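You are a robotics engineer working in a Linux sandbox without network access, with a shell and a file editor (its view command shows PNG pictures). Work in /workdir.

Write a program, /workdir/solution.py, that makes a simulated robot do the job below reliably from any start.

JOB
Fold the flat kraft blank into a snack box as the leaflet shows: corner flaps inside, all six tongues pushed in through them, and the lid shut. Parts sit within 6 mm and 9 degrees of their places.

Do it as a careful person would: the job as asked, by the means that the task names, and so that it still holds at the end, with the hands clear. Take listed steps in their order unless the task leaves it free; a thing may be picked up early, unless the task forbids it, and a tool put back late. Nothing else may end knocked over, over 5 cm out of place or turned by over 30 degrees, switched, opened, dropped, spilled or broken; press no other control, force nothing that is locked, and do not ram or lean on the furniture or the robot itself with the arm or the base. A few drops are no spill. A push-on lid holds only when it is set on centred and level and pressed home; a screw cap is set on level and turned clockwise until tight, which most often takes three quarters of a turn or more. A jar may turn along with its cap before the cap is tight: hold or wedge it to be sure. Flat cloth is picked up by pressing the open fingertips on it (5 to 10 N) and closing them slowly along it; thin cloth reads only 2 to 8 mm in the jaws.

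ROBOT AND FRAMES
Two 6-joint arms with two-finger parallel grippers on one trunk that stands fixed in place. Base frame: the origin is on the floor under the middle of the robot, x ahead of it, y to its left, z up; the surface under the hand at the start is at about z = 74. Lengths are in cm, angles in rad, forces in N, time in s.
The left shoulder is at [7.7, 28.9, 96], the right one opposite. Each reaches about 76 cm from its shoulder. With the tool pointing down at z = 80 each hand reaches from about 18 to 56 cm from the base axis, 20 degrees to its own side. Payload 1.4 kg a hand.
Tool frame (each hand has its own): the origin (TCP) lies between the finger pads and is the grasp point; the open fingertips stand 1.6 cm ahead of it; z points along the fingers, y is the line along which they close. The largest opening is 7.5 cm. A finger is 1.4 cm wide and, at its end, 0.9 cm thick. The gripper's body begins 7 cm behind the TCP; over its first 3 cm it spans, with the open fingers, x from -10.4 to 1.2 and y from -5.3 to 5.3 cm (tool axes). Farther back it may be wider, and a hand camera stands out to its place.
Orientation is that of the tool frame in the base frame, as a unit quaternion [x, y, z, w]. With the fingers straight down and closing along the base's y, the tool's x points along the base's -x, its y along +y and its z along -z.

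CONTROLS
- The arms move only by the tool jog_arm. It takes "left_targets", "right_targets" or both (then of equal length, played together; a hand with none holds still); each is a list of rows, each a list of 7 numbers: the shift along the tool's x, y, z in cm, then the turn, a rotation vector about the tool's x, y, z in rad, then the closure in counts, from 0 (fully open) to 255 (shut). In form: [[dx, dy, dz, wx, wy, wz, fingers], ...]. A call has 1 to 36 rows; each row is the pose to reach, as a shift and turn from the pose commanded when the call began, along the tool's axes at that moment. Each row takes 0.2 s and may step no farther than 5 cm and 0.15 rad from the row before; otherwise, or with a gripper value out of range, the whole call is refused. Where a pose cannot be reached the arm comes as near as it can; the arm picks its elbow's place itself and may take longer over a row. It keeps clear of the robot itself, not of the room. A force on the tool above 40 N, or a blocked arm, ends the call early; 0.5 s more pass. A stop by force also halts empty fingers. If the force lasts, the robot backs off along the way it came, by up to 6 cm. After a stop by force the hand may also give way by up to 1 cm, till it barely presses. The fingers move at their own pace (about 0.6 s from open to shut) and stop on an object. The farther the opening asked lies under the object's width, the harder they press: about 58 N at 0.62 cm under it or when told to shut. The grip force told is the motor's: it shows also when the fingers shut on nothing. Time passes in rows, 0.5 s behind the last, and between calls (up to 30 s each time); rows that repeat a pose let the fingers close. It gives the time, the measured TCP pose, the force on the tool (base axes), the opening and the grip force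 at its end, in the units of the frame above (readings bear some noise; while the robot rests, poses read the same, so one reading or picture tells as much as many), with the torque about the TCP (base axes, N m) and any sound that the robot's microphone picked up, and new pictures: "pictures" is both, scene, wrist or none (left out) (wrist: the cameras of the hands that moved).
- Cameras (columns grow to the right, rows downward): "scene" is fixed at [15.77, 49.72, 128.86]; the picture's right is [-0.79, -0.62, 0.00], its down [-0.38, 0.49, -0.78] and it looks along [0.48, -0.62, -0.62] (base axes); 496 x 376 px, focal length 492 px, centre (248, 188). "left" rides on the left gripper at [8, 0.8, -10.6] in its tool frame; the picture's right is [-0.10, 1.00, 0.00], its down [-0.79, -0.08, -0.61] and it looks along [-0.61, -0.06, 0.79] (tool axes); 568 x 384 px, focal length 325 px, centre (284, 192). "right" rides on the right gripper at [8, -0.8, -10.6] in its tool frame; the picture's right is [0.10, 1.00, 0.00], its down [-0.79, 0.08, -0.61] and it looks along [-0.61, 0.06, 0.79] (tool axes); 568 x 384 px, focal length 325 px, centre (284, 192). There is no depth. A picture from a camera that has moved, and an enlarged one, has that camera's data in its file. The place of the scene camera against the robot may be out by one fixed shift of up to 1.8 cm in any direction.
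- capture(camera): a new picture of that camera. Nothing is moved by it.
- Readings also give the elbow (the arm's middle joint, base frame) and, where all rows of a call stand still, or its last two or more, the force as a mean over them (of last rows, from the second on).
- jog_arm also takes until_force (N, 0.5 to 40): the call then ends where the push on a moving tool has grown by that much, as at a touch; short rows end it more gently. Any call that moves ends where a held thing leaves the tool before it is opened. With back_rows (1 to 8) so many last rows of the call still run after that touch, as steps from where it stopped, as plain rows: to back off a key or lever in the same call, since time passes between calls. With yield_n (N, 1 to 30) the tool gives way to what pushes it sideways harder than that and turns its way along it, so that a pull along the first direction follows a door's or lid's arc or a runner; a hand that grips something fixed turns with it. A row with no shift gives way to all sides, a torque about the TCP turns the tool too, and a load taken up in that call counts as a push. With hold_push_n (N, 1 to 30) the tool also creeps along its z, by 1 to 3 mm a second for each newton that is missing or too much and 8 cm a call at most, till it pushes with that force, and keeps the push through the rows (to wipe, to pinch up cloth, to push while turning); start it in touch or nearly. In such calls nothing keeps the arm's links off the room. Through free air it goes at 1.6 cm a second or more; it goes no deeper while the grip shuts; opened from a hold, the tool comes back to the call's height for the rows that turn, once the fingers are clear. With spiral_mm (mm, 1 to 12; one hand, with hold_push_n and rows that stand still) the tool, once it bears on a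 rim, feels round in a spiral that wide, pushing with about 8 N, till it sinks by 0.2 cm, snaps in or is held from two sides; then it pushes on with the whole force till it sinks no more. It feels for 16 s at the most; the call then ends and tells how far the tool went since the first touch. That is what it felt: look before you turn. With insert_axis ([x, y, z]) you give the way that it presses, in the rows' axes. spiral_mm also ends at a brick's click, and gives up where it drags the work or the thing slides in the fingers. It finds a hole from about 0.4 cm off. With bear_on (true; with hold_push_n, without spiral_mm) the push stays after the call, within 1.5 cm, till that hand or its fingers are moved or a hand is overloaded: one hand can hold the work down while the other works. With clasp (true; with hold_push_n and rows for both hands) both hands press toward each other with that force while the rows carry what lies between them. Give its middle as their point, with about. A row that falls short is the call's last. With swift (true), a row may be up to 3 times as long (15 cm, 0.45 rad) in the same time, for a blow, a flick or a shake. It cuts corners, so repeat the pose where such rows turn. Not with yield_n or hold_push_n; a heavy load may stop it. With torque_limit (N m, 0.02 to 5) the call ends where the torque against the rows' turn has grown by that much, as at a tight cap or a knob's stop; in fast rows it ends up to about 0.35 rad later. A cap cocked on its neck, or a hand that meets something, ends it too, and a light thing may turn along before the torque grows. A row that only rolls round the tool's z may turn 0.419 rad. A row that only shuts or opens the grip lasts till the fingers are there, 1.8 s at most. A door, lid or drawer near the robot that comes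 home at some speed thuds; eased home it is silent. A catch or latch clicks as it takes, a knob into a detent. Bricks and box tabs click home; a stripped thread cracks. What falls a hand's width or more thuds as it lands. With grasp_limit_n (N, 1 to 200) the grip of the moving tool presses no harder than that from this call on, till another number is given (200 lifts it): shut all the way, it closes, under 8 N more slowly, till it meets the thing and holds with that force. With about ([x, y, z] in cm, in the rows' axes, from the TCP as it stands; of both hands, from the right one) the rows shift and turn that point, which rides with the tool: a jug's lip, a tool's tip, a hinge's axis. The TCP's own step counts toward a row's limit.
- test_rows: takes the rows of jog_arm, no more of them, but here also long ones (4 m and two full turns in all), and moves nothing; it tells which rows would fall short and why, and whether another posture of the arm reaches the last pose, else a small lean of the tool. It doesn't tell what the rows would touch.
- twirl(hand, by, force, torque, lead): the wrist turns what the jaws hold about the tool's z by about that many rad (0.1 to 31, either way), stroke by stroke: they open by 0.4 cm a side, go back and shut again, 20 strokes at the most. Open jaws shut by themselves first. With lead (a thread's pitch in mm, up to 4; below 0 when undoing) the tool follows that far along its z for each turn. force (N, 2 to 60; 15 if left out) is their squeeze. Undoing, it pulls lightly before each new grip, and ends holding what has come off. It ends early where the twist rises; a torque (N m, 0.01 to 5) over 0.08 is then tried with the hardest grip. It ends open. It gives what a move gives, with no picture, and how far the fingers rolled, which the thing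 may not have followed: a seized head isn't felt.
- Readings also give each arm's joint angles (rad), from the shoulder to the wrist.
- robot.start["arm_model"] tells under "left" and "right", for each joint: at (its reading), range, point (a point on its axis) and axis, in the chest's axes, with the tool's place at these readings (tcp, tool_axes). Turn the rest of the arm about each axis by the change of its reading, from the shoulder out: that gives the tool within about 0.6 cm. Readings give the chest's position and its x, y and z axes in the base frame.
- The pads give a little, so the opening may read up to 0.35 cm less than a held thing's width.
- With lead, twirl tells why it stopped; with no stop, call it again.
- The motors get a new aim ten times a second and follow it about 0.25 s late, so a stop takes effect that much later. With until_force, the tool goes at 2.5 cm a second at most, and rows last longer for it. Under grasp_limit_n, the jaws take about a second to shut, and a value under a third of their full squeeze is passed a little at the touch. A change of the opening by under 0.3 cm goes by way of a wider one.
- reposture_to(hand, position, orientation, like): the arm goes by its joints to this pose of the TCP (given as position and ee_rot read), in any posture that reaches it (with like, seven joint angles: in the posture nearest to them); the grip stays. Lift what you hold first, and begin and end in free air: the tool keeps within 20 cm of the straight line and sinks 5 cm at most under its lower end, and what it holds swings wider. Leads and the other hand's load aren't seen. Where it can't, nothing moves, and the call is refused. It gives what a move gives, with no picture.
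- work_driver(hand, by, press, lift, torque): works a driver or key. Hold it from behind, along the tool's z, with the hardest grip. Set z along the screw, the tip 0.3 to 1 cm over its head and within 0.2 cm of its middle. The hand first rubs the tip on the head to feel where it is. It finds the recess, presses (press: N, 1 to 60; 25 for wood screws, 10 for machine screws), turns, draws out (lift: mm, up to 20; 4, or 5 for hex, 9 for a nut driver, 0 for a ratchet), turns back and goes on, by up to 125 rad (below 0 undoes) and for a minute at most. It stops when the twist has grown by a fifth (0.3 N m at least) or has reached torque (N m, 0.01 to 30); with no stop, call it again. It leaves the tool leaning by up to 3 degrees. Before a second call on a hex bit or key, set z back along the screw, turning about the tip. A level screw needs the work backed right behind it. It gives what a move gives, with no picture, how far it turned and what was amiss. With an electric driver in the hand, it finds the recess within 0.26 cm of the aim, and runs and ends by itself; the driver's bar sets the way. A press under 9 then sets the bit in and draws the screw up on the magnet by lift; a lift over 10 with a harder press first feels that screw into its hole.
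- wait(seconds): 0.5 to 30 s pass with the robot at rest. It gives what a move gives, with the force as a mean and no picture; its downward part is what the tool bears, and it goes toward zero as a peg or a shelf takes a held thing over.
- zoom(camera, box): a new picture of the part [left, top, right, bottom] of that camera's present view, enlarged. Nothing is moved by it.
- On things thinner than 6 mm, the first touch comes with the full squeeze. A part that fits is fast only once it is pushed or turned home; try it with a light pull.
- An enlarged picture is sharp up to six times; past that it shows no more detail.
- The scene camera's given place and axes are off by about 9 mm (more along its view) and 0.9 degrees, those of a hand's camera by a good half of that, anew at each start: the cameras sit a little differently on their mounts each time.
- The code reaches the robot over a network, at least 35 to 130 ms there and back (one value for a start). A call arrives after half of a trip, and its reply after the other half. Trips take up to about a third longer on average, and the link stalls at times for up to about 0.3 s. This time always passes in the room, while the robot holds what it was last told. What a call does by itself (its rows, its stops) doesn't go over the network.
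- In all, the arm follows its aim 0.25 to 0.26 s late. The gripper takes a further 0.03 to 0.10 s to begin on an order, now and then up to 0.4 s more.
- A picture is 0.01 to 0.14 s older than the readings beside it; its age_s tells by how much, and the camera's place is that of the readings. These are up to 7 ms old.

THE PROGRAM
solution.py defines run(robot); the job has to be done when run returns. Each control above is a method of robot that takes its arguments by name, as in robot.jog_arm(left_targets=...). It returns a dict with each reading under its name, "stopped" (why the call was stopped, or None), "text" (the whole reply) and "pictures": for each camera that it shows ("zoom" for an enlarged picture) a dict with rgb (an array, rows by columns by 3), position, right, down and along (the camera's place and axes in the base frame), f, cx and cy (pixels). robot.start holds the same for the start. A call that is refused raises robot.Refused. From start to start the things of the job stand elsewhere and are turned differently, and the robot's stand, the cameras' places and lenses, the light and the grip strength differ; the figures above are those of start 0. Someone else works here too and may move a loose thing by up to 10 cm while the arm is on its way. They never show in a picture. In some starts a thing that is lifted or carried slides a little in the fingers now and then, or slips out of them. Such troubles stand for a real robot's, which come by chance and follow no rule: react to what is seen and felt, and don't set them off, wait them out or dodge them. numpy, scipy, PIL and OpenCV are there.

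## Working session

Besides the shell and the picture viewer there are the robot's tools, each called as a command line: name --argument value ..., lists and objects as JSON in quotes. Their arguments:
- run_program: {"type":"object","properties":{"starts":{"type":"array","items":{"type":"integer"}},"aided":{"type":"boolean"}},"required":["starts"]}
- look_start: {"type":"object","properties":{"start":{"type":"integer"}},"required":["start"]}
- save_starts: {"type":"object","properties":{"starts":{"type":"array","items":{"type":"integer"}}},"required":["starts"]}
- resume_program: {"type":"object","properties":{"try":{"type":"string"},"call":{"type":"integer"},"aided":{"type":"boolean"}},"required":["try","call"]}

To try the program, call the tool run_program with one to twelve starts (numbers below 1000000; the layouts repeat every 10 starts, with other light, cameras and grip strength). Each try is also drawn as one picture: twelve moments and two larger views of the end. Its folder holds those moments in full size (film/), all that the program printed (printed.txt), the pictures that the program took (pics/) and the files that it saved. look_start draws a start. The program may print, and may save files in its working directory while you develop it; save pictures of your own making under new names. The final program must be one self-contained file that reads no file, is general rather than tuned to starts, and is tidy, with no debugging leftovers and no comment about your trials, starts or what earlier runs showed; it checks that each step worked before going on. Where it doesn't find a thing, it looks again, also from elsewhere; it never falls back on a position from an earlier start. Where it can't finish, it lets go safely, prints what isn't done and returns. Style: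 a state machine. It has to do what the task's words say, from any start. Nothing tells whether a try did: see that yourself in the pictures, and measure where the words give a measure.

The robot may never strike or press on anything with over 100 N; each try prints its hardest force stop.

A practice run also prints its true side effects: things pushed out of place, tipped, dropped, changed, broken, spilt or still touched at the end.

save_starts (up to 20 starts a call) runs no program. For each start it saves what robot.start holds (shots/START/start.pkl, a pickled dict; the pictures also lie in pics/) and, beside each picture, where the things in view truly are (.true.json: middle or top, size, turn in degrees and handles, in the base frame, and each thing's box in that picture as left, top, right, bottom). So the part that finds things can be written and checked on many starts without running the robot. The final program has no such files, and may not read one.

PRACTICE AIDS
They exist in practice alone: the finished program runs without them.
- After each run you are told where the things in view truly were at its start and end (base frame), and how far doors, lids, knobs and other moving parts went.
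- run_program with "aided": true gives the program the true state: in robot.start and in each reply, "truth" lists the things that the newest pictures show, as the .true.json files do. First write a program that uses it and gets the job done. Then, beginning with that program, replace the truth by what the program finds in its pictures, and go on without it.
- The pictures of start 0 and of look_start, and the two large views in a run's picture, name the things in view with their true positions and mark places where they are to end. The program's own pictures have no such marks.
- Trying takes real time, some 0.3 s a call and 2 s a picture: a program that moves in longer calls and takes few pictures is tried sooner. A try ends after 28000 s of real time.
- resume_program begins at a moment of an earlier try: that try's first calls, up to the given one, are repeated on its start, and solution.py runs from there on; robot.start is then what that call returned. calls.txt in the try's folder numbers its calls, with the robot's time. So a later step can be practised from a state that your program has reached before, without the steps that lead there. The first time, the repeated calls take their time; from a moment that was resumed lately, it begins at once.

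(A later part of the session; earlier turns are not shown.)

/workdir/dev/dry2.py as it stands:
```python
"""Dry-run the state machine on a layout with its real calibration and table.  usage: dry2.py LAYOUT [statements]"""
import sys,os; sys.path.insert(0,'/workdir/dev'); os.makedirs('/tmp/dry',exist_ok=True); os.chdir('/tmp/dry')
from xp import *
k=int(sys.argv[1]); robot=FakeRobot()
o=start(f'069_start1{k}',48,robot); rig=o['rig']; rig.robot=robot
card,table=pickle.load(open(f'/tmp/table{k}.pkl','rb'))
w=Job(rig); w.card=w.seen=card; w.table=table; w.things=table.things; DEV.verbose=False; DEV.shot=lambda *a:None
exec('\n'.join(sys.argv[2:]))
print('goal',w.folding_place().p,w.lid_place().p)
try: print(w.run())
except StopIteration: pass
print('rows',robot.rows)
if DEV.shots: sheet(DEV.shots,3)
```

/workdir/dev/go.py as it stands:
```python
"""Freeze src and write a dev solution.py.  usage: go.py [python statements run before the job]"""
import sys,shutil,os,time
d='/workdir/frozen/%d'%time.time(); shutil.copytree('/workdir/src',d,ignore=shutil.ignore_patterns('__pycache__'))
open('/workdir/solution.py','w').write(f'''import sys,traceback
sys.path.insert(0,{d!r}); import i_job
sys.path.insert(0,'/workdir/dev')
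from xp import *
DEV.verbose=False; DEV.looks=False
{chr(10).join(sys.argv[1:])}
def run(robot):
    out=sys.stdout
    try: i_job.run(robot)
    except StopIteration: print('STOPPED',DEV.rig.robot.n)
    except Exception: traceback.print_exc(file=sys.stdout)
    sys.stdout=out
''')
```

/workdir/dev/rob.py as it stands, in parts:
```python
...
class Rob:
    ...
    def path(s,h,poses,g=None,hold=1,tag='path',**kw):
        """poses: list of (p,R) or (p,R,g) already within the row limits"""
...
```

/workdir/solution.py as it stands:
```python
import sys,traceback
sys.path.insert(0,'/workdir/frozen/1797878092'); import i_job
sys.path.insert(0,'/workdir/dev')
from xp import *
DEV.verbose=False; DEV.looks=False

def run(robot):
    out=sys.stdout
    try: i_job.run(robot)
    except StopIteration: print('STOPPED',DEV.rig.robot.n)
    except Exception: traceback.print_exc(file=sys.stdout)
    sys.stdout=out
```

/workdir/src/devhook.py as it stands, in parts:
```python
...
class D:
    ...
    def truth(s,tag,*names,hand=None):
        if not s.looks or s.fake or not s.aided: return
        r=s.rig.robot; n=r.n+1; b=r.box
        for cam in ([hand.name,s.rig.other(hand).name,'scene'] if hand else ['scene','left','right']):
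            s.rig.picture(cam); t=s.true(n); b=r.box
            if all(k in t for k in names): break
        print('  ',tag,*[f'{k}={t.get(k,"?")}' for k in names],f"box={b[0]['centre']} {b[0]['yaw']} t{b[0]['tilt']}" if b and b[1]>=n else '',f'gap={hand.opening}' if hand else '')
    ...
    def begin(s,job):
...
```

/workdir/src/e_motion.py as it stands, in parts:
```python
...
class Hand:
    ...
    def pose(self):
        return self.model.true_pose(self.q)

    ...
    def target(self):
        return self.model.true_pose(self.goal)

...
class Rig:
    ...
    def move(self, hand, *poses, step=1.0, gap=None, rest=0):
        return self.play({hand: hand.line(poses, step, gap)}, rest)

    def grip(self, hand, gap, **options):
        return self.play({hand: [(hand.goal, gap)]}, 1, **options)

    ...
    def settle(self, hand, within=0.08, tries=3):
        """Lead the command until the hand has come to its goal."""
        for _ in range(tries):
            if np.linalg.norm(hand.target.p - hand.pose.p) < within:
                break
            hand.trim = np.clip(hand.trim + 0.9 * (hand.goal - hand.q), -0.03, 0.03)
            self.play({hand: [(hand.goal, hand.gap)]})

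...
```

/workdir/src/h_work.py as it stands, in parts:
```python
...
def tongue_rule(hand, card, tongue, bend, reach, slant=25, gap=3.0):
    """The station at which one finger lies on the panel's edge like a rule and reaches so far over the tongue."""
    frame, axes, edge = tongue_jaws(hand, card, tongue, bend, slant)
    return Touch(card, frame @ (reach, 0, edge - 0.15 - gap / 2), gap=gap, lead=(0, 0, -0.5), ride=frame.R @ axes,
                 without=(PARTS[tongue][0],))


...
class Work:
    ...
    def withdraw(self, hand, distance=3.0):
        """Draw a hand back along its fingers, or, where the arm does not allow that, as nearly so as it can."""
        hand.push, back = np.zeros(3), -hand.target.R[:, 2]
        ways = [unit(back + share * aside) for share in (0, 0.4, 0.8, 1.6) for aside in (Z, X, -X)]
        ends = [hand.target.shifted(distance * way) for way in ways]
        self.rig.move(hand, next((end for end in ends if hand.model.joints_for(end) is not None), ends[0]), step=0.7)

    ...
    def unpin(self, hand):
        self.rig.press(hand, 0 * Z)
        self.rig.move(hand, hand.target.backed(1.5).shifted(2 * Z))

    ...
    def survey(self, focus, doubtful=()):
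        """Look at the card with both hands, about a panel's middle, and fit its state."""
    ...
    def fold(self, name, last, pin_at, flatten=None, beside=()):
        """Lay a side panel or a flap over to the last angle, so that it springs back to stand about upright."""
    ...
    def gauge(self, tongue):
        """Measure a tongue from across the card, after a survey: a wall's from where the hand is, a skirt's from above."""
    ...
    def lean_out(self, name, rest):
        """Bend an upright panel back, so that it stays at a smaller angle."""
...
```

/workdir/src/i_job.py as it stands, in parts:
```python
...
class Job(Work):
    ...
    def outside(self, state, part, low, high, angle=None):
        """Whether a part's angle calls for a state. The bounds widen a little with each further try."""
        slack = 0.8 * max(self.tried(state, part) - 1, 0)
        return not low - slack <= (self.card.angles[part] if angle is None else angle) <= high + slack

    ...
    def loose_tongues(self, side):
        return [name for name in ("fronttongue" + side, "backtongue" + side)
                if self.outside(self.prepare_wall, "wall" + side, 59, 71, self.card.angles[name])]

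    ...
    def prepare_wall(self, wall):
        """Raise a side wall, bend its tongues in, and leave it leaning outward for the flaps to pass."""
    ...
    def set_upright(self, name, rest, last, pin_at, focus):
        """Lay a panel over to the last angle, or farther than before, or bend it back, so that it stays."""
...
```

View /tmp/v.png

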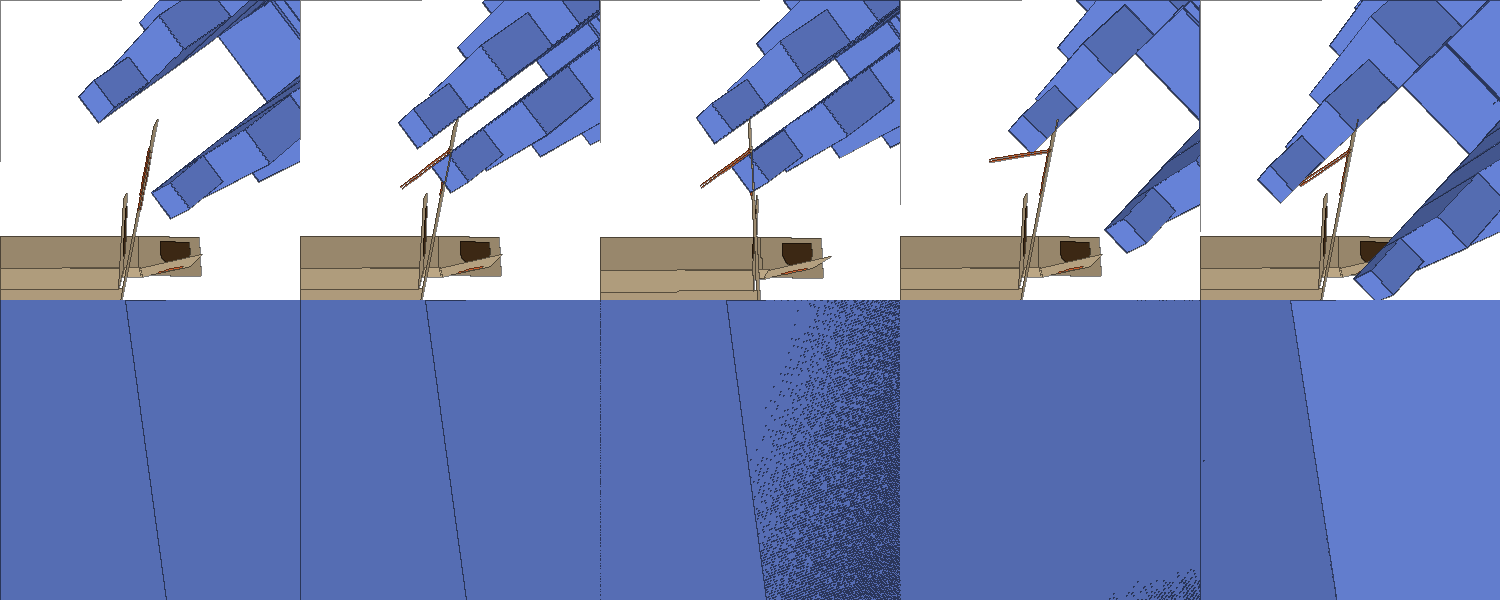

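```bash
cd /workdir; python3 - <<'E'
import sys; sys.path.insert(0,'dev'); from ed import sub
sub('h','''        rig.settle(hand)
        rig.grip(hand, SHUT, grasp_limit_n=4)
''','''        rig.settle(hand)
        DEV.truth("entered", wall, tongue, hand=hand)  # DEV
        rig.grip(hand, SHUT, grasp_limit_n=4)
        DEV.truth("gripped", wall, tongue, hand=hand)  # DEV
''')
sub('h','''        rig.move(hand, tongue_rule(hand, upright, tongue, 42, -0.3).pose(), step=0.5, gap=3.0, rest=2)
''','''        DEV.truth("back", wall, tongue, hand=hand)  # DEV
        rig.move(hand, tongue_rule(hand, upright, tongue, 42, -0.3).pose(), step=0.5, gap=3.0, rest=2)
        DEV.truth("opened", wall, tongue, hand=hand)  # DEV
''')
sub('h','''        self.withdraw(hand, 4.5)
''','''        self.withdraw(hand, 4.5)
        DEV.truth("left", wall, tongue, hand=hand)  # DEV
''')
sub('v','''f"box={b[0]['centre']} {b[0]['yaw']} t{b[0]['tilt']}" if b and b[1]>=n else '',f'gap={hand.opening}' if hand else '')''','''f"box={b[0]['centre'][:2]} {b[0]['yaw']:.0f} t{b[0]['tilt']}" if b and b[1]>=n and not hand else '',f'gap={hand.opening} off={np.round(hand.pose.p-hand.target.p,2)}' if hand else '')''')
E
python3 dev/go.py "DEV.resume=('071_start14',235)" "DEV.looks=True" "DEV.stop=lambda w,name,part: name=='roll_up' or sum(v for k,v in w.tries.items() if k[0]=='prepare_wall')>=4"
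```

```text
(no output)
```

resume_program --try "071_start14" --call 235 --aided true

```text
start 14: the program ran to its end; ended at 456 s after 0 calls; force stops 0; side effects: none; picture: runs/072_start14/film.png
truly, at the start (base frame, cm): kraft snack box middle [54.1, -5.1, 74.0], turned 41.0 degrees; kraft snack box left lid corner flap middle [30.7, 8.1, 74.3], turned to -0.0 degrees (shut 90.0, open 0.0); kraft snack box left lid tongue middle [32.9, 5.3, 74.4], turned to -0.0 degrees (shut 36.0, open 0.0); kraft snack box lid lip middle [37.6, 14.0, 74.4], turned to 12.0 degrees (shut 90.0, open 0.0); kraft snack box left lid skirt middle [35.6, 2.6, 74.3], turned to 12.0 degrees (shut 90.0, open 0.0); kraft snack box lid middle [42.4, 8.5, 74.0], turned to -0.0 degrees (shut 90.0, open 0.0); kraft snack box left back tongue middle [42.8, -9.7, 75.0], turned to -0.0 degrees (shut 65.0, open 0.0); kraft snack box left front tongue middle [47.9, -15.6, 75.0], turned to -0.0 degrees (shut 65.0, open 0.0); kraft snack box left wall middle [46.6, -11.6, 74.7], turned to 11.9 degrees (shut 90.0, open 0.0); kraft snack box right lid corner flap middle [44.5, 19.9, 74.3], turned to -0.0 degrees (shut 90.0, open 0.0); kraft snack box right lid tongue middle [47.0, 17.3, 74.4], turned to -0.0 degrees (shut 36.0, open 0.0); kraft snack box right lid skirt middle [49.2, 14.3, 74.3], turned to 12.0 degrees (shut 90.0, open 0.0); kraft snack box left back corner flap middle [42.1, -4.2, 74.0], turned to 0.0 degrees (shut 90.0, open 0.0); kraft snack box left front corner flap middle [52.4, -17.9, 74.7], turned to -0.0 degrees (shut 90.0, open 0.0); kraft snack box back wall middle [48.3, 1.6, 74.0], turned to -0.0 degrees (shut 90.0, open 0.0); large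 gold collar middle [53.5, -30.0, 75.7], turned -90.0 degrees
truly, at the end (base frame, cm): kraft snack box middle [52.3, 5.4, 74.1], turned 88.0 degrees; kraft snack box right back tongue middle [48.7, 17.1, 75.0], turned to -0.0 degrees (shut 65.0, open 0.0); kraft snack box right wall middle [52.6, 15.3, 74.7], turned to 11.7 degrees (shut 90.0, open 0.0); kraft snack box right front tongue middle [56.5, 16.8, 75.0], turned to -0.0 degrees (shut 65.0, open 0.0); kraft snack box right back corner flap middle [44.0, 14.1, 74.1], turned to 1.0 degrees (shut 90.0, open 0.0); kraft snack box left back tongue middle [48.0, -5.7, 76.0], turned to -0.0 degrees (shut 65.0, open 0.0); kraft snack box left wall middle [52.0, -4.2, 75.3], turned to 24.1 degrees (shut 90.0, open 0.0); kraft snack box left front tongue middle [55.8, -6.0, 76.0], turned to -0.0 degrees (shut 65.0, open 0.0); kraft snack box right front corner flap middle [61.2, 14.8, 74.3], turned to 0.5 degrees (shut 90.0, open 0.0); kraft snack box left front corner flap middle [60.4, -1.8, 77.2], turned to 86.1 degrees (shut 90.0, open 0.0); kraft snack box back wall middle [43.4, 5.7, 74.1], turned to -0.2 degrees (shut 90.0, open 0.0); kraft snack box left back corner flap middle [43.5, -2.8, 74.1], turned to 0.2 degrees (shut 90.0, open 0.0); kraft snack box right lid skirt middle [34.7, 14.9, 73.3], turned to 12.0 degrees (shut 90.0, open 0.0); kraft snack box front wall middle [61.1, 5.1, 74.3], turned to 5.4 degrees (shut 90.0, open 0.0); kraft snack box lid middle [34.4, 6.0, 73.0], turned to -10.1 degrees (shut 90.0, open 0.0); kraft snack box right lid tongue middle [31.0, 15.3, 72.7], turned to -0.0 degrees (shut 36.0, open 0.0)
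truly, parts that move: kraft snack box left lid corner flap turns from 90 (shut) to 0 (open) degrees: -0 at the start, -0 to -0 on the way, -0 at the end; kraft snack box left lid tongue turns from 36 (shut) to 0 (open) degrees: -0 at the start, -0 to -0 on the way, -0 at the end; kraft snack box lid lip turns from 90 (shut) to 0 (open) degrees: 12 at the start, 12 to 12 on the way, 12 at the end; kraft snack box left lid skirt turns from 90 (shut) to 0 (open) degrees: 12 at the start, 12 to 12 on the way, 12 at the end; kraft snack box lid turns from 90 (shut) to 0 (open) degrees: -0 at the start, -10.6 to -0 on the way, -10.1 at the end; kraft snack box left back tongue turns from 65 (shut) to 0 (open) degrees: -0 at the start, -0 to -0 on the way, -0 at the end; kraft snack box left front tongue turns from 65 (shut) to 0 (open) degrees: -0 at the start, -0 to -0 on the way, -0 at the end; kraft snack box left wall turns from 90 (shut) to 0 (open) degrees: 11.9 at the start, 11.9 to 49.3 on the way, 24.1 at the end
Traceback (most recent call last):
  File "solution.py", line 11, in run
    try: i_job.run(robot)
         ~~~~~~~~~^^^^^^^
  File "/workdir/frozen/1797880021/i_job.py", line 379, in run
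    job = Job(Rig(robot))
              ~~~^^^^^^^
  File "/workdir/frozen/1797880021/e_motion.py", line 100, in __init__
    picture = robot.start["pictures"][hand.name]
              ~~~~~~~~~~~~~~~~~~~~~~~^^^^^^^^^^^
KeyError: 'left'
```

```bash
cd /workdir; cut -c1-170 runs/072*/log.txt
```

```text
cut: 'runs/072*/log.txt': No such file or directory
```

```bash
cd /workdir; python3 - <<'E'
import sys; sys.path.insert(0,'dev'); from ed import sub
sub('i','''        return [name for name in ("fronttongue" + side, "backtongue" + side)
                if self.outside(self.prepare_wall, "wall" + side, 59, 71, self.card.angles[name])]
''','''        return [name for name in ("fronttongue" + side, "backtongue" + side)
                if self.outside(self.bend_tongues, "wall" + side, 59, 71, self.card.angles[name])]
''')
sub('i','''            if self.outside(self.prepare_wall, "wall" + side, 50, 67) or self.loose_tongues(side):
                return self.prepare_wall, "wall" + side
''','''            if self.loose_tongues(side):
                return self.bend_tongues, "wall" + side
            if self.outside(self.lean_wall, "wall" + side, 50, 67):
                return self.lean_wall, "wall" + side
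''')
sub('i','''    def prepare_wall(self, wall):
        """Raise a side wall, bend its tongues in, and leave it leaning outward for the flaps to pass."""''','''    def bend_tongues(self, wall):
        """Raise a side wall and bend its tongues in."""''')
sub('i','''        if self.card.angles[wall] < 50:
            self.fold(wall, 138, pin_at, beside=clamps)''','''        if self.card.angles[wall] < 69:
            self.fold(wall, 138, pin_at, beside=clamps)''')
sub('i','''        self.lean_out(wall, 60)
        self.unpin(other)
        self.survey(wall, [wall])
        for tongue in tongues:
            self.gauge(tongue)
''','''        self.unpin(other)
        self.survey(wall, [wall])
        for tongue in tongues:
            self.gauge(tongue)

    def lean_wall(self, wall):
        """Leave a side wall leaning outward, for the corner flaps to pass its tongues."""
        self.set_upright(wall, 60, 138, (-2.5 * SIDES[wall[-1]], 0), wall)
''')
sub('i','''        self.survey(focus, [name, "lip" if focus == "lid" else "front"])
''','''        self.survey(focus, [name, "lip" if focus == "lid" else "front"])
''')
sub('i','''    job = Job(Rig(robot))
    job = DEV.begin(job)  # DEV
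''','''    job = DEV.begin(robot) if DEV.resume else None  # DEV
    job = job or DEV.begin(robot, Job(Rig(robot)))  # DEV
    if not job:  # DEV
        job = Job(Rig(robot))  # DEDENT
''')
sub('v','''    def begin(s,job):
        import devkit,sys,os
        robot=job.rig.robot
''','''    def begin(s,robot,job=None):
        import devkit,sys,os
''')
sub('v','''        if not s.looks or s.fake or not s.aided: return
''','''        if not s.looks or s.fake or not s.aided or (s.looks is not True and tag not in s.looks): return
''')
E
python3 dev/dry2.py 4 2>&1 | cut -c1-150 | tail -42
```

```text
   edge 0 0.0 0.0
   risen 0.0 0.0
STATE 0 lean_wall wallL t=11 cpu=11
STATE 0 roll_up  t=12 cpu=12
   edge 0 0.0 0.0
   risen 0.0 0.0
STATE 0 shut_wall wallR t=19 cpu=19
STATE 0 slide_out  t=20 cpu=20
STATE 0 set_skirt skirtR t=21 cpu=21
   edge 3 0.0 0.0
   begun 0.0 0.0
   risen 0.0 0.0
STATE 0 set_skirt skirtL t=22 cpu=22
   edge 3 0.0 0.0
   begun 0.0 0.0
   risen 0.0 0.0
STATE 0 set_lid_flap lidflapR t=23 cpu=23
   edge 3 0.0 0.0
   begun 0.0 0.0
   risen 0.0 0.0
STATE 0 set_lid_flap lidflapL t=24 cpu=25
   edge 3 0.0 0.0
   begun 0.0 0.0
   risen 0.0 0.0
STATE 0 push_lid_tongue lidtongueR t=26 cpu=26
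   poke 0 [0. 0. 0.] [0. 0. 0.]
   poke 20 [0. 0. 0.] [0. 0. 0.]
   poke 40 [0. 0. 0.] [0. 0. 0.]
   poke 55 [0. 0. 0.] [0. 0. 0.]
   poke 69 [0. 0. 0.] [0. 0. 0.]
STATE 0 push_lid_tongue lidtongueL t=27 cpu=27
   poke 0 [0. 0. 0.] [0. 0. 0.]
   poke 20 [0. 0. 0.] [0. 0. 0.]
   poke 40 [0. 0. 0.] [0. 0. 0.]
   poke 55 [0. 0. 0.] [0. 0. 0.]
   poke 69 [0. 0. 0.] [0. 0. 0.]
STATE 0 stand_up  t=28 cpu=28
   choose L (-3, 40, -4) 3.3/0.9
STATE 0 shut_lid  t=29 cpu=29
STATE 0 press_lip  t=29 cpu=30
None
rows 3461
```

```bash
cd /workdir; python3 dev/go.py "DEV.looks=('entered','gripped','swept','back','opened','ruled','unpinned','door','clasp','squeezed','taken','poked','stood','on','pressed')"
```

```text
(no output)
```

run_program --starts '[20,21,22,23,24,25,26,27,28,29]' --aided true

```text
start 20: the program ran to its end; ended at 1031 s after 635 calls; force stops 0; side effects: none; picture: runs/073_start20/film.png
truly, at the start (base frame, cm): kraft snack box middle [52.2, -5.7, 74.0], turned 25.0 degrees; kraft snack box left front tongue middle [43.4, -14.1, 75.0], turned to -0.0 degrees (shut 65.0, open 0.0); kraft snack box left lid tongue middle [34.6, 10.1, 74.4], turned to -0.0 degrees (shut 36.0, open 0.0); large gold collar middle [43.5, -30.0, 75.7], turned -90.0 degrees; kraft snack box left lid skirt middle [36.5, 6.8, 74.3], turned to 12.0 degrees (shut 90.0, open 0.0); kraft snack box left front corner flap middle [47.1, -17.5, 74.7], turned to -0.0 degrees (shut 90.0, open 0.0); kraft snack box left lid corner flap middle [33.3, 13.4, 74.3], turned to -0.0 degrees (shut 90.0, open 0.0); kraft snack box left wall middle [43.2, -9.8, 74.7], turned to 12.0 degrees (shut 90.0, open 0.0); kraft snack box left back tongue middle [40.1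, -7.0, 75.0], turned to -0.0 degrees (shut 65.0, open 0.0); kraft snack box left back corner flap middle [40.9, -1.5, 74.0], turned to 0.0 degrees (shut 90.0, open 0.0); kraft snack box lid lip middle [41.5, 17.2, 74.4], turned to 12.0 degrees (shut 90.0, open 0.0); kraft snack box lid middle [44.6, 10.6, 74.0], turned to -0.0 degrees (shut 90.0, open 0.0); kraft snack box front wall middle [55.9, -13.6, 74.7], turned to 12.0 degrees (shut 90.0, open 0.0); kraft snack box back wall middle [48.4, 2.4, 74.0], turned to -0.0 degrees (shut 90.0, open 0.0); small gold collar middle [61.0, -32.5, 75.5], turned -90.0 degrees; kraft snack box right lid skirt middle [52.7, 14.4, 74.3], turned to 12.0 degrees (shut 90.0, open 0.0)
truly, at the end (base frame, cm): kraft snack box middle [48.5, 0.2, 74.0], turned 91.0 degrees; large gold collar middle [43.5, -30.0, 75.7], turned -90.0 degrees; kraft snack box right back tongue middle [44.4, 8.8, 79.0], turned to 62.7 degrees (shut 65.0, open 0.0); kraft snack box right lid skirt middle [30.4, 8.9, 74.3], turned to 12.0 degrees (shut 90.0, open 0.0); kraft snack box right lid tongue middle [26.6, 9.2, 74.4], turned to -0.0 degrees (shut 36.0, open 0.0); kraft snack box left lid skirt middle [30.6, -8.9, 74.3], turned to 12.0 degrees (shut 90.0, open 0.0); kraft snack box left lid tongue middle [26.9, -9.3, 74.4], turned to -0.0 degrees (shut 36.0, open 0.0); kraft snack box right back corner flap middle [39.9, 6.9, 75.7], turned to 89.6 degrees (shut 90.0, open 0.0); kraft snack box left back tongue middle [44.7, -7.5, 79.1], turned to 59.5 degrees (shut 65.0, open 0.0); kraft snack box right lid corner flap middle [23.1, 9.0, 74.3], turned to -0.1 degrees (shut 90.0, open 0.0); kraft snack box left lid corner flap middle [23.3,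 -9.2, 74.3], turned to -0.1 degrees (shut 90.0, open 0.0); kraft snack box left back corner flap middle [40.1, -6.7, 75.7], turned to 86.4 degrees (shut 90.0, open 0.0); kraft snack box right wall middle [48.3, 8.5, 76.7], turned to 63.2 degrees (shut 90.0, open 0.0); kraft snack box right front tongue middle [52.2, 8.9, 78.9], turned to 61.6 degrees (shut 65.0, open 0.0); kraft snack box left wall middle [48.6, -7.5, 76.9], turned to 73.7 degrees (shut 90.0, open 0.0); kraft tape roll middle [54.5, 34.5, 75.8], turned -90.0 degrees
truly, parts that move: kraft snack box left front tongue turns from 65 (shut) to 0 (open) degrees: -0 at the start, -0 to 78.5 on the way, 62.5 at the end; kraft snack box left lid tongue turns from 36 (shut) to 0 (open) degrees: -0 at the start, -0 to -0 on the way, -0 at the end; kraft snack box left lid skirt turns from 90 (shut) to 0 (open) degrees: 12 at the start, 12 to 12 on the way, 12 at the end; kraft snack box left front corner flap turns from 90 (shut) to 0 (open) degrees: -0 at the start, -0.1 to 156.7 on the way, 91.6 at the end; kraft snack box left lid corner flap turns from 90 (shut) to 0 (open) degrees: -0 at the start, -0.1 to -0 on the way, -0.1 at the end; kraft snack box left wall turns from 90 (shut) to 0 (open) degrees: 12 at the start, 12 to 137.4 on the way, 73.7 at the end; kraft snack box left back tongue turns from 65 (shut) to 0 (open) degrees: -0 at the start, -0 to 98.4 on the way, 59.5 at the end; kraft snack box left back corner flap turns from 90 (shut) to 0 (open) degrees: 0 at the start, 0 to 151.7 on the way, 86.4 at the end

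start 21: the program ran to its end; ended at 551 s after 315 calls; force stops 0; side effects: none; picture: runs/073_start21/film.png
truly, at the start (base frame, cm): kraft snack box middle [54.8, -3.7, 74.0], turned 19.0 degrees; kraft snack box left lid tongue middle [39.0, 13.8, 74.4], turned to -0.0 degrees (shut 36.0, open 0.0); kraft snack box left lid corner flap middle [38.0, 17.2, 74.3], turned to -0.0 degrees (shut 90.0, open 0.0); kraft snack box left lid skirt middle [40.5, 10.3, 74.3], turned to 12.0 degrees (shut 90.0, open 0.0); kraft snack box left back corner flap middle [44.1, 1.6, 74.0], turned to 0.0 degrees (shut 90.0, open 0.0); kraft snack box lid lip middle [46.6, 20.2, 74.4], turned to 12.0 degrees (shut 90.0, open 0.0); kraft snack box lid middle [49.0, 13.3, 74.0], turned to -0.0 degrees (shut 90.0, open 0.0); kraft snack box left back tongue middle [42.6, -3.8, 75.0], turned to -0.0 degrees (shut 65.0, open 0.0); kraft snack box left front tongue middle [45.2, -11.2, 75.0], turned to -0.0 degrees (shut 65.0, open 0.0); kraft snack box back wall middle [51.9, 4.7, 74.0], turned to -0.0 degrees (shut 90.0, open 0.0); kraft snack box left wall middle [45.5, -6.9, 74.7], turned to 12.0 degrees (shut 90.0, open 0.0); kraft snack box left front corner flap middle [48.5, -15.0, 74.7], turned to -0.0 degrees (shut 90.0, open 0.0); kraft snack box right lid tongue middle [56.5, 19.8, 74.4], turned to -0.0 degrees (shut 36.0, open 0.0); kraft snack box right lid skirt middle [57.4, 16.2, 74.3], turned to 12.0 degrees (shut 90.0, open 0.0); kraft snack box right lid corner flap middle [55.2, 23.1, 74.3], turned to -0.0 degrees (shut 90.0, open 0.0); large gold collar middle [53.5, -25.0, 75.7], turned -90.0 degrees
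truly, at the end (base frame, cm): kraft snack box middle [51.5, 6.2, 74.1], turned 85.0 degrees; kraft snack box right lid skirt middle [34.5, 16.8, 73.1], turned to 12.0 degrees (shut 90.0, open 0.0); kraft snack box right lid corner flap middle [27.4, 17.6, 71.7], turned to -0.0 degrees (shut 90.0, open 0.0); kraft snack box right back corner flap middle [43.8, 15.4, 74.2], turned to 0.7 degrees (shut 90.0, open 0.0); kraft snack box right back tongue middle [48.7, 17.8, 76.0], turned to -0.0 degrees (shut 65.0, open 0.0); kraft snack box lid middle [33.7, 7.9, 72.8], turned to -9.7 degrees (shut 90.0, open 0.0); kraft snack box lid lip middle [26.5, 8.6, 71.6], turned to 12.0 degrees (shut 90.0, open 0.0); kraft snack box back wall middle [42.6, 7.0, 74.1], turned to -2.6 degrees (shut 90.0, open 0.0); large gold collar middle [53.5, -25.0, 75.7], turned -90.0 degrees; kraft snack box right wall middle [52.4, 15.8, 75.3], turned to 22.2 degrees (shut 90.0, open 0.0); kraft snack box left back tongue middle [46.5, -4.6, 76.1], turned to -0.0 degrees (shut 65.0, open 0.0); kraft snack box right front tongue middle [56.4, 17.0, 75.9], turned to -0.0 degrees (shut 65.0, open 0.0); kraft snack box left lid skirt middle [32.8, -1.0, 73.1], turned to 12.0 degrees (shut 90.0, open 0.0); kraft snack box left lid tongue middle [29.1, -1.0, 72.4], turned to -0.0 degrees (shut 36.0, open 0.0); kraft snack box left back corner flap middle [42.2, -1.4, 74.1], turned to 0.9 degrees (shut 90.0, open 0.0); kraft snack box left lid corner flap middle [25.7, -0.5, 71.6], turned to -0.0 degrees (shut 90.0, open 0.0)
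truly, parts that move: kraft snack box left lid tongue turns from 36 (shut) to 0 (open) degrees: -0 at the start, -0 to -0 on the way, -0 at the end; kraft snack box left lid corner flap turns from 90 (shut) to 0 (open) degrees: -0 at the start, -0 to -0 on the way, -0 at the end; kraft snack box left lid skirt turns from 90 (shut) to 0 (open) degrees: 12 at the start, 12 to 12 on the way, 12 at the end; kraft snack box left back corner flap turns from 90 (shut) to 0 (open) degrees: 0 at the start, 0 to 1.3 on the way, 0.9 at the end; kraft snack box lid lip turns from 90 (shut) to 0 (open) degrees: 12 at the start, 12 to 12 on the way, 12 at the end; kraft snack box lid turns from 90 (shut) to 0 (open) degrees: -0 at the start, -10.8 to -0 on the way, -9.7 at the end; kraft snack box left back tongue turns from 65 (shut) to 0 (open) degrees: -0 at the start, -0 to -0 on the way, -0 at the end; kraft snack box left front tongue turns from 65 (shut) to 0 (open) degrees: -0 at the start, -0 to -0 on the way, -0 at the end

start 22: the program ran to its end; ended at 1035 s after 613 calls; force stops 0; side effects: none; picture: runs/073_start22/film.png
truly, at the start (base frame, cm): kraft snack box middle [55.7, -0.2, 74.0], turned 23.0 degrees; kraft snack box left lid tongue middle [38.7, 16.1, 74.4], turned to -0.0 degrees (shut 36.0, open 0.0); kraft snack box left lid skirt middle [40.5, 12.8, 74.3], turned to 12.0 degrees (shut 90.0, open 0.0); kraft snack box left lid corner flap middle [37.5, 19.5, 74.3], turned to -0.0 degrees (shut 90.0, open 0.0); kraft snack box left back corner flap middle [44.6, 4.3, 74.0], turned to 0.0 degrees (shut 90.0, open 0.0); kraft snack box left back tongue middle [43.6, -1.1, 75.0], turned to -0.0 degrees (shut 65.0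, open 0.0); kraft snack box lid middle [48.7, 16.3, 74.0], turned to -0.0 degrees (shut 90.0, open 0.0); kraft snack box lid lip middle [45.8, 23.0, 74.4], turned to 12.0 degrees (shut 90.0, open 0.0); kraft snack box back wall middle [52.2, 8.0, 74.0], turned to -0.0 degrees (shut 90.0, open 0.0); kraft snack box left wall middle [46.7, -4.1, 74.7], turned to 11.9 degrees (shut 90.0, open 0.0); kraft snack box left front tongue middle [46.6, -8.3, 75.0], turned to -0.0 degrees (shut 65.0, open 0.0); kraft snack box right lid skirt middle [56.9, 19.8, 74.3], turned to 12.0 degrees (shut 90.0, open 0.0); kraft snack box right lid tongue middle [55.7, 23.4, 74.4], turned to -0.0 degrees (shut 36.0, open 0.0); kraft snack box right lid corner flap middle [54.2, 26.6, 74.3], turned to -0.0 degrees (shut 90.0, open 0.0); kraft snack box right back corner flap middle [60.2, 10.9, 74.0], turned to 0.0 degrees (shut 90.0, open 0.0); kraft snack box left front corner flap middle [50.2, -11.9, 74.7], turned to -0.0 degrees (shut 90.0, open 0.0)
truly, at the end (base frame, cm): kraft snack box middle [53.0, 7.3, 74.0], turned 89.0 degrees; kraft snack box right lid skirt middle [35.2, 16.5, 73.3], turned to 12.1 degrees (shut 90.0, open 0.0); kraft snack box right lid corner flap middle [28.0, 16.7, 72.0], turned to -0.0 degrees (shut 90.0, open 0.0); kraft snack box right back corner flap middle [44.6, 14.3, 75.7], turned to 86.1 degrees (shut 90.0, open 0.0); kraft snack box right back tongue middle [49.2, 15.9, 79.0], turned to 62.8 degrees (shut 65.0, open 0.0); kraft snack box lid middle [35.1, 7.5, 73.0], turned to -10.3 degrees (shut 90.0, open 0.0); kraft snack box lid lip middle [27.9, 7.6, 72.0], turned to 12.1 degrees (shut 90.0, open 0.0); kraft snack box back wall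 middle [44.1, 7.4, 74.0], turned to -0.0 degrees (shut 90.0, open 0.0); kraft snack box right wall middle [53.1, 15.5, 76.8], turned to 64.1 degrees (shut 90.0, open 0.0); large gold collar middle [53.5, -25.0, 75.7], turned -90.0 degrees; kraft snack box right front tongue middle [57.0, 15.8, 79.0], turned to 64.8 degrees (shut 65.0, open 0.0); kraft snack box left lid skirt middle [35.0, -1.4, 73.3], turned to 12.1 degrees (shut 90.0, open 0.0); kraft snack box left lid tongue middle [31.3, -1.7, 72.7], turned to -0.0 degrees (shut 36.0, open 0.0); kraft snack box left back corner flap middle [44.4, 0.6, 75.7], turned to 87.6 degrees (shut 90.0, open 0.0); kraft snack box left lid corner flap middle [27.8, -1.5, 72.0], turned to -0.1 degrees (shut 90.0, open 0.0); kraft snack box left back tongue middle [49.0, -0.5, 79.2], turned to 65.0 degrees (shut 65.0, open 0.0)
truly, parts that move: kraft snack box left lid tongue turns from 36 (shut) to 0 (open) degrees: -0 at the start, -0 to -0 on the way, -0 at the end; kraft snack box left lid skirt turns from 90 (shut) to 0 (open) degrees: 12 at the start, 12 to 12.1 on the way, 12.1 at the end; kraft snack box left lid corner flap turns from 90 (shut) to 0 (open) degrees: -0 at the start, -0.1 to -0 on the way, -0.1 at the end; kraft snack box left back corner flap turns from 90 (shut) to 0 (open) degrees: 0 at the start, 0 to 154.8 on the way, 87.6 at the end; kraft snack box left back tongue turns from 65 (shut) to 0 (open) degrees: -0 at the start, -0 to 91.6 on the way, 65 at the end; kraft snack box lid turns from 90 (shut) to 0 (open) degrees: -0 at the start, -10.5 to -0 on the way, -10.3 at the end; kraft snack box lid lip turns from 90 (shut) to 0 (open) degrees: 12 at the start, 12 to 12.1 on the way, 12.1 at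 the end; kraft snack box back wall turns from 90 (shut) to 0 (open) degrees: -0 at the start, -2.8 to 0.3 on the way, -0 at the end

start 23: the program ran to its end; ended at 1869 s after 963 calls; force stops 0; side effects: none; picture: runs/073_start23/film.png
truly, at the start (base frame, cm): kraft snack box middle [48.0, 4.8, 74.0], turned 7.0 degrees; kraft snack box left front tongue middle [37.1, -0.6, 75.0], turned to -0.0 degrees (shut 65.0, open 0.0); kraft snack box left front corner flap middle [39.6, -5.0, 74.7], turned to -0.0 degrees (shut 90.0, open 0.0); kraft snack box left wall middle [38.3, 3.5, 74.7], turned to 12.0 degrees (shut 90.0, open 0.0); kraft snack box left back tongue middle [36.1, 7.2, 75.0], turned to -0.0 degrees (shut 65.0, open 0.0); kraft snack box left lid skirt middle [36.9, 21.4, 74.3], turned to 12.0 degrees (shut 90.0, open 0.0); kraft snack box left lid tongue middle [36.1, 25.1, 74.4], turned to -0.0 degrees (shut 36.0, open 0.0); kraft snack box left back corner flap middle [38.6, 12.1, 74.0], turned to 0.0 degrees (shut 90.0, open 0.0); kraft snack box left lid corner flap middle [35.8, 28.6, 74.3], turned to -0.0 degrees (shut 90.0, open 0.0); large gold collar middle [43.5, -20.0, 75.7], turned -90.0 degrees; kraft snack box front wall middle [49.2, -4.0, 74.7], turned to 12.0 degrees (shut 90.0, open 0.0); kraft snack box lid middle [45.8, 22.6, 74.0], turned to -0.0 degrees (shut 90.0, open 0.0); kraft snack box back wall middle [46.9, 13.6, 74.0], turned to -0.0 degrees (shut 90.0, open 0.0); kraft snack box lid lip middle [44.8, 29.8, 74.4], turned to 12.0 degrees (shut 90.0, open 0.0); kraft snack box right lid skirt middle [54.6, 23.7, 74.3], turned to 12.0 degrees (shut 90.0, open 0.0); kraft snack box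 right back corner flap middle [55.3, 14.3, 74.0], turned to 0.0 degrees (shut 90.0, open 0.0)
truly, at the end (base frame, cm): kraft snack box middle [56.9, 8.5, 79.7], turned 89.0 degrees; kraft snack box right lid corner flap middle [37.5, 16.2, 75.9], turned to 93.5 degrees (shut 90.0, open 0.0); kraft snack box right lid tongue middle [40.9, 16.6, 75.8], turned to -0.0 degrees (shut 36.0, open 0.0); large gold collar middle [43.5, -20.0, 75.7], turned -90.0 degrees; kraft snack box right lid skirt middle [44.6, 16.5, 75.5], turned to 82.8 degrees (shut 90.0, open 0.0); kraft snack box right front tongue middle [51.9, 14.8, 83.8], turned to 69.9 degrees (shut 65.0, open 0.0); kraft snack box lid lip middle [37.1, 8.9, 74.2], turned to 5.0 degrees (shut 90.0, open 0.0); kraft snack box right front corner flap middle [54.1, 15.3, 82.7], turned to 89.7 degrees (shut 90.0, open 0.0); tower base middle [44.5, -39.5, 75.7], turned -90.0 degrees; kraft snack box right wall middle [54.0, 15.5, 79.8], turned to 90.1 degrees (shut 90.0, open 0.0); kraft snack box lid middle [44.5, 8.7, 74.0], turned to -0.0 degrees (shut 90.0, open 0.0); kraft snack box right back tongue middle [51.7, 14.8, 76.0], turned to 67.0 degrees (shut 65.0, open 0.0); kraft snack box front wall middle [54.0, 8.6, 85.6], turned to 88.5 degrees (shut 90.0, open 0.0); kraft snack box left lid corner flap middle [37.2, 1.3, 75.8], turned to 83.7 degrees (shut 90.0, open 0.0); kraft snack box right back corner flap middle [54.1, 15.3, 75.7], turned to 89.6 degrees (shut 90.0, open 0.0); kraft snack box left lid tongue middle [40.6, 1.1, 75.8], turned to -0.0 degrees (shut 36.0, open 0.0)
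truly, parts that move: kraft snack box left front tongue turns from 65 (shut) to 0 (open) degrees: -0 at the start, -0 to 83.1 on the way, 66 at the end; kraft snack box left front corner flap turns from 90 (shut) to 0 (open) degrees: -0 at the start, -0 to 150.3 on the way, 104.4 at the end; kraft snack box left wall turns from 90 (shut) to 0 (open) degrees: 12 at the start, 12 to 139.1 on the way, 89.7 at the end; kraft snack box left back tongue turns from 65 (shut) to 0 (open) degrees: -0 at the start, -0 to 74.6 on the way, 66.3 at the end; kraft snack box left lid skirt turns from 90 (shut) to 0 (open) degrees: 12 at the start, 11.8 to 172 on the way, 83.5 at the end; kraft snack box left lid tongue turns from 36 (shut) to 0 (open) degrees: -0 at the start, -0 to -0 on the way, -0 at the end; kraft snack box left back corner flap turns from 90 (shut) to 0 (open) degrees: 0 at the start, 0 to 150 on the way, 89.3 at the end; kraft snack box left lid corner flap turns from 90 (shut) to 0 (open) degrees: -0 at the start, -0.1 to 172 on the way, 83.7 at the end

start 24: the program ran to its end; ended at 1036 s after 511 calls; force stops 0; side effects: none; picture: runs/073_start24/film.png
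truly, at the start (base frame, cm): kraft snack box middle [54.1, -5.1, 74.0], turned 41.0 degrees; kraft snack box left lid corner flap middle [30.7, 8.1, 74.3], turned to -0.0 degrees (shut 90.0, open 0.0); kraft snack box left lid tongue middle [32.9, 5.3, 74.4], turned to -0.0 degrees (shut 36.0, open 0.0); kraft snack box left lid skirt middle [35.6, 2.7, 74.3], turned to 12.0 degrees (shut 90.0, open 0.0); kraft snack box left back tongue middle [42.8, -9.7, 75.0], turned to -0.0 degrees (shut 65.0, open 0.0); kraft snack box lid lip middle [37.6, 14.0, 74.4], turned to 12.0 degrees (shut 90.0, open 0.0); kraft snack box left back corner flap middle [42.1, -4.2, 74.0], turned to 0.0 degrees (shut 90.0, open 0.0); kraft snack box left wall middle [46.6, -11.5, 74.7], turned to 11.9 degrees (shut 90.0, open 0.0); kraft snack box left front tongue middle [47.9, -15.6, 75.0], turned to -0.0 degrees (shut 65.0, open 0.0); kraft snack box lid middle [42.4, 8.5, 74.0], turned to -0.0 degrees (shut 90.0, open 0.0); kraft snack box right lid corner flap middle [44.5, 20.0, 74.3], turned to -0.0 degrees (shut 90.0, open 0.0); kraft snack box left front corner flap middle [52.4, -17.9, 74.7], turned to -0.0 degrees (shut 90.0, open 0.0); kraft snack box right lid tongue middle [46.9, 17.4, 74.4], turned to -0.0 degrees (shut 36.0, open 0.0); kraft snack box back wall middle [48.3, 1.6, 74.0], turned to -0.0 degrees (shut 90.0, open 0.0); kraft snack box right lid skirt middle [49.2, 14.3, 74.3], turned to 12.0 degrees (shut 90.0, open 0.0); large gold collar middle [53.5, -30.0, 75.7], turned -90.0 degrees
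truly, at the end (base frame, cm): kraft snack box middle [25.8, 4.8, 11.2], turned 133.0 degrees; large gold collar middle [53.5, -30.0, 75.7], turned -90.0 degrees; kraft tape roll middle [64.5, 34.5, 75.8], turned -90.0 degrees; tower base middle [54.5, -49.5, 75.7], turned -90.0 degrees; small gold collar middle [71.0, -32.5, 75.5], turned -90.0 degrees
truly, parts that move: kraft snack box left lid corner flap turns from 90 (shut) to 0 (open) degrees: -0 at the start, -0 to -0 on the way, -0 at the end; kraft snack box left lid tongue turns from 36 (shut) to 0 (open) degrees: -0 at the start, -0 to -0 on the way, -0 at the end; kraft snack box left lid skirt turns from 90 (shut) to 0 (open) degrees: 12 at the start, 12 to 12 on the way, 12 at the end; kraft snack box left back tongue turns from 65 (shut) to 0 (open) degrees: -0 at the start, -0 to 80 on the way, 63.2 at the end; kraft snack box lid lip turns from 90 (shut) to 0 (open) degrees: 12 at the start, 12 to 12 on the way, 12 at the end; kraft snack box left back corner flap turns from 90 (shut) to 0 (open) degrees: 0 at the start, 0 to 148.9 on the way, 87 at the end; kraft snack box left wall turns from 90 (shut) to 0 (open) degrees: 11.9 at the start, 11.9 to 138.2 on the way, 82 at the end; kraft snack box left front tongue turns from 65 (shut) to 0 (open) degrees: -0 at the start, -0 to 84.9 on the way, 65.9 at the end

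start 25: the program ran to its end; ended at 1122 s after 541 calls; force stops 0; side effects: none; picture: runs/073_start25/film.png
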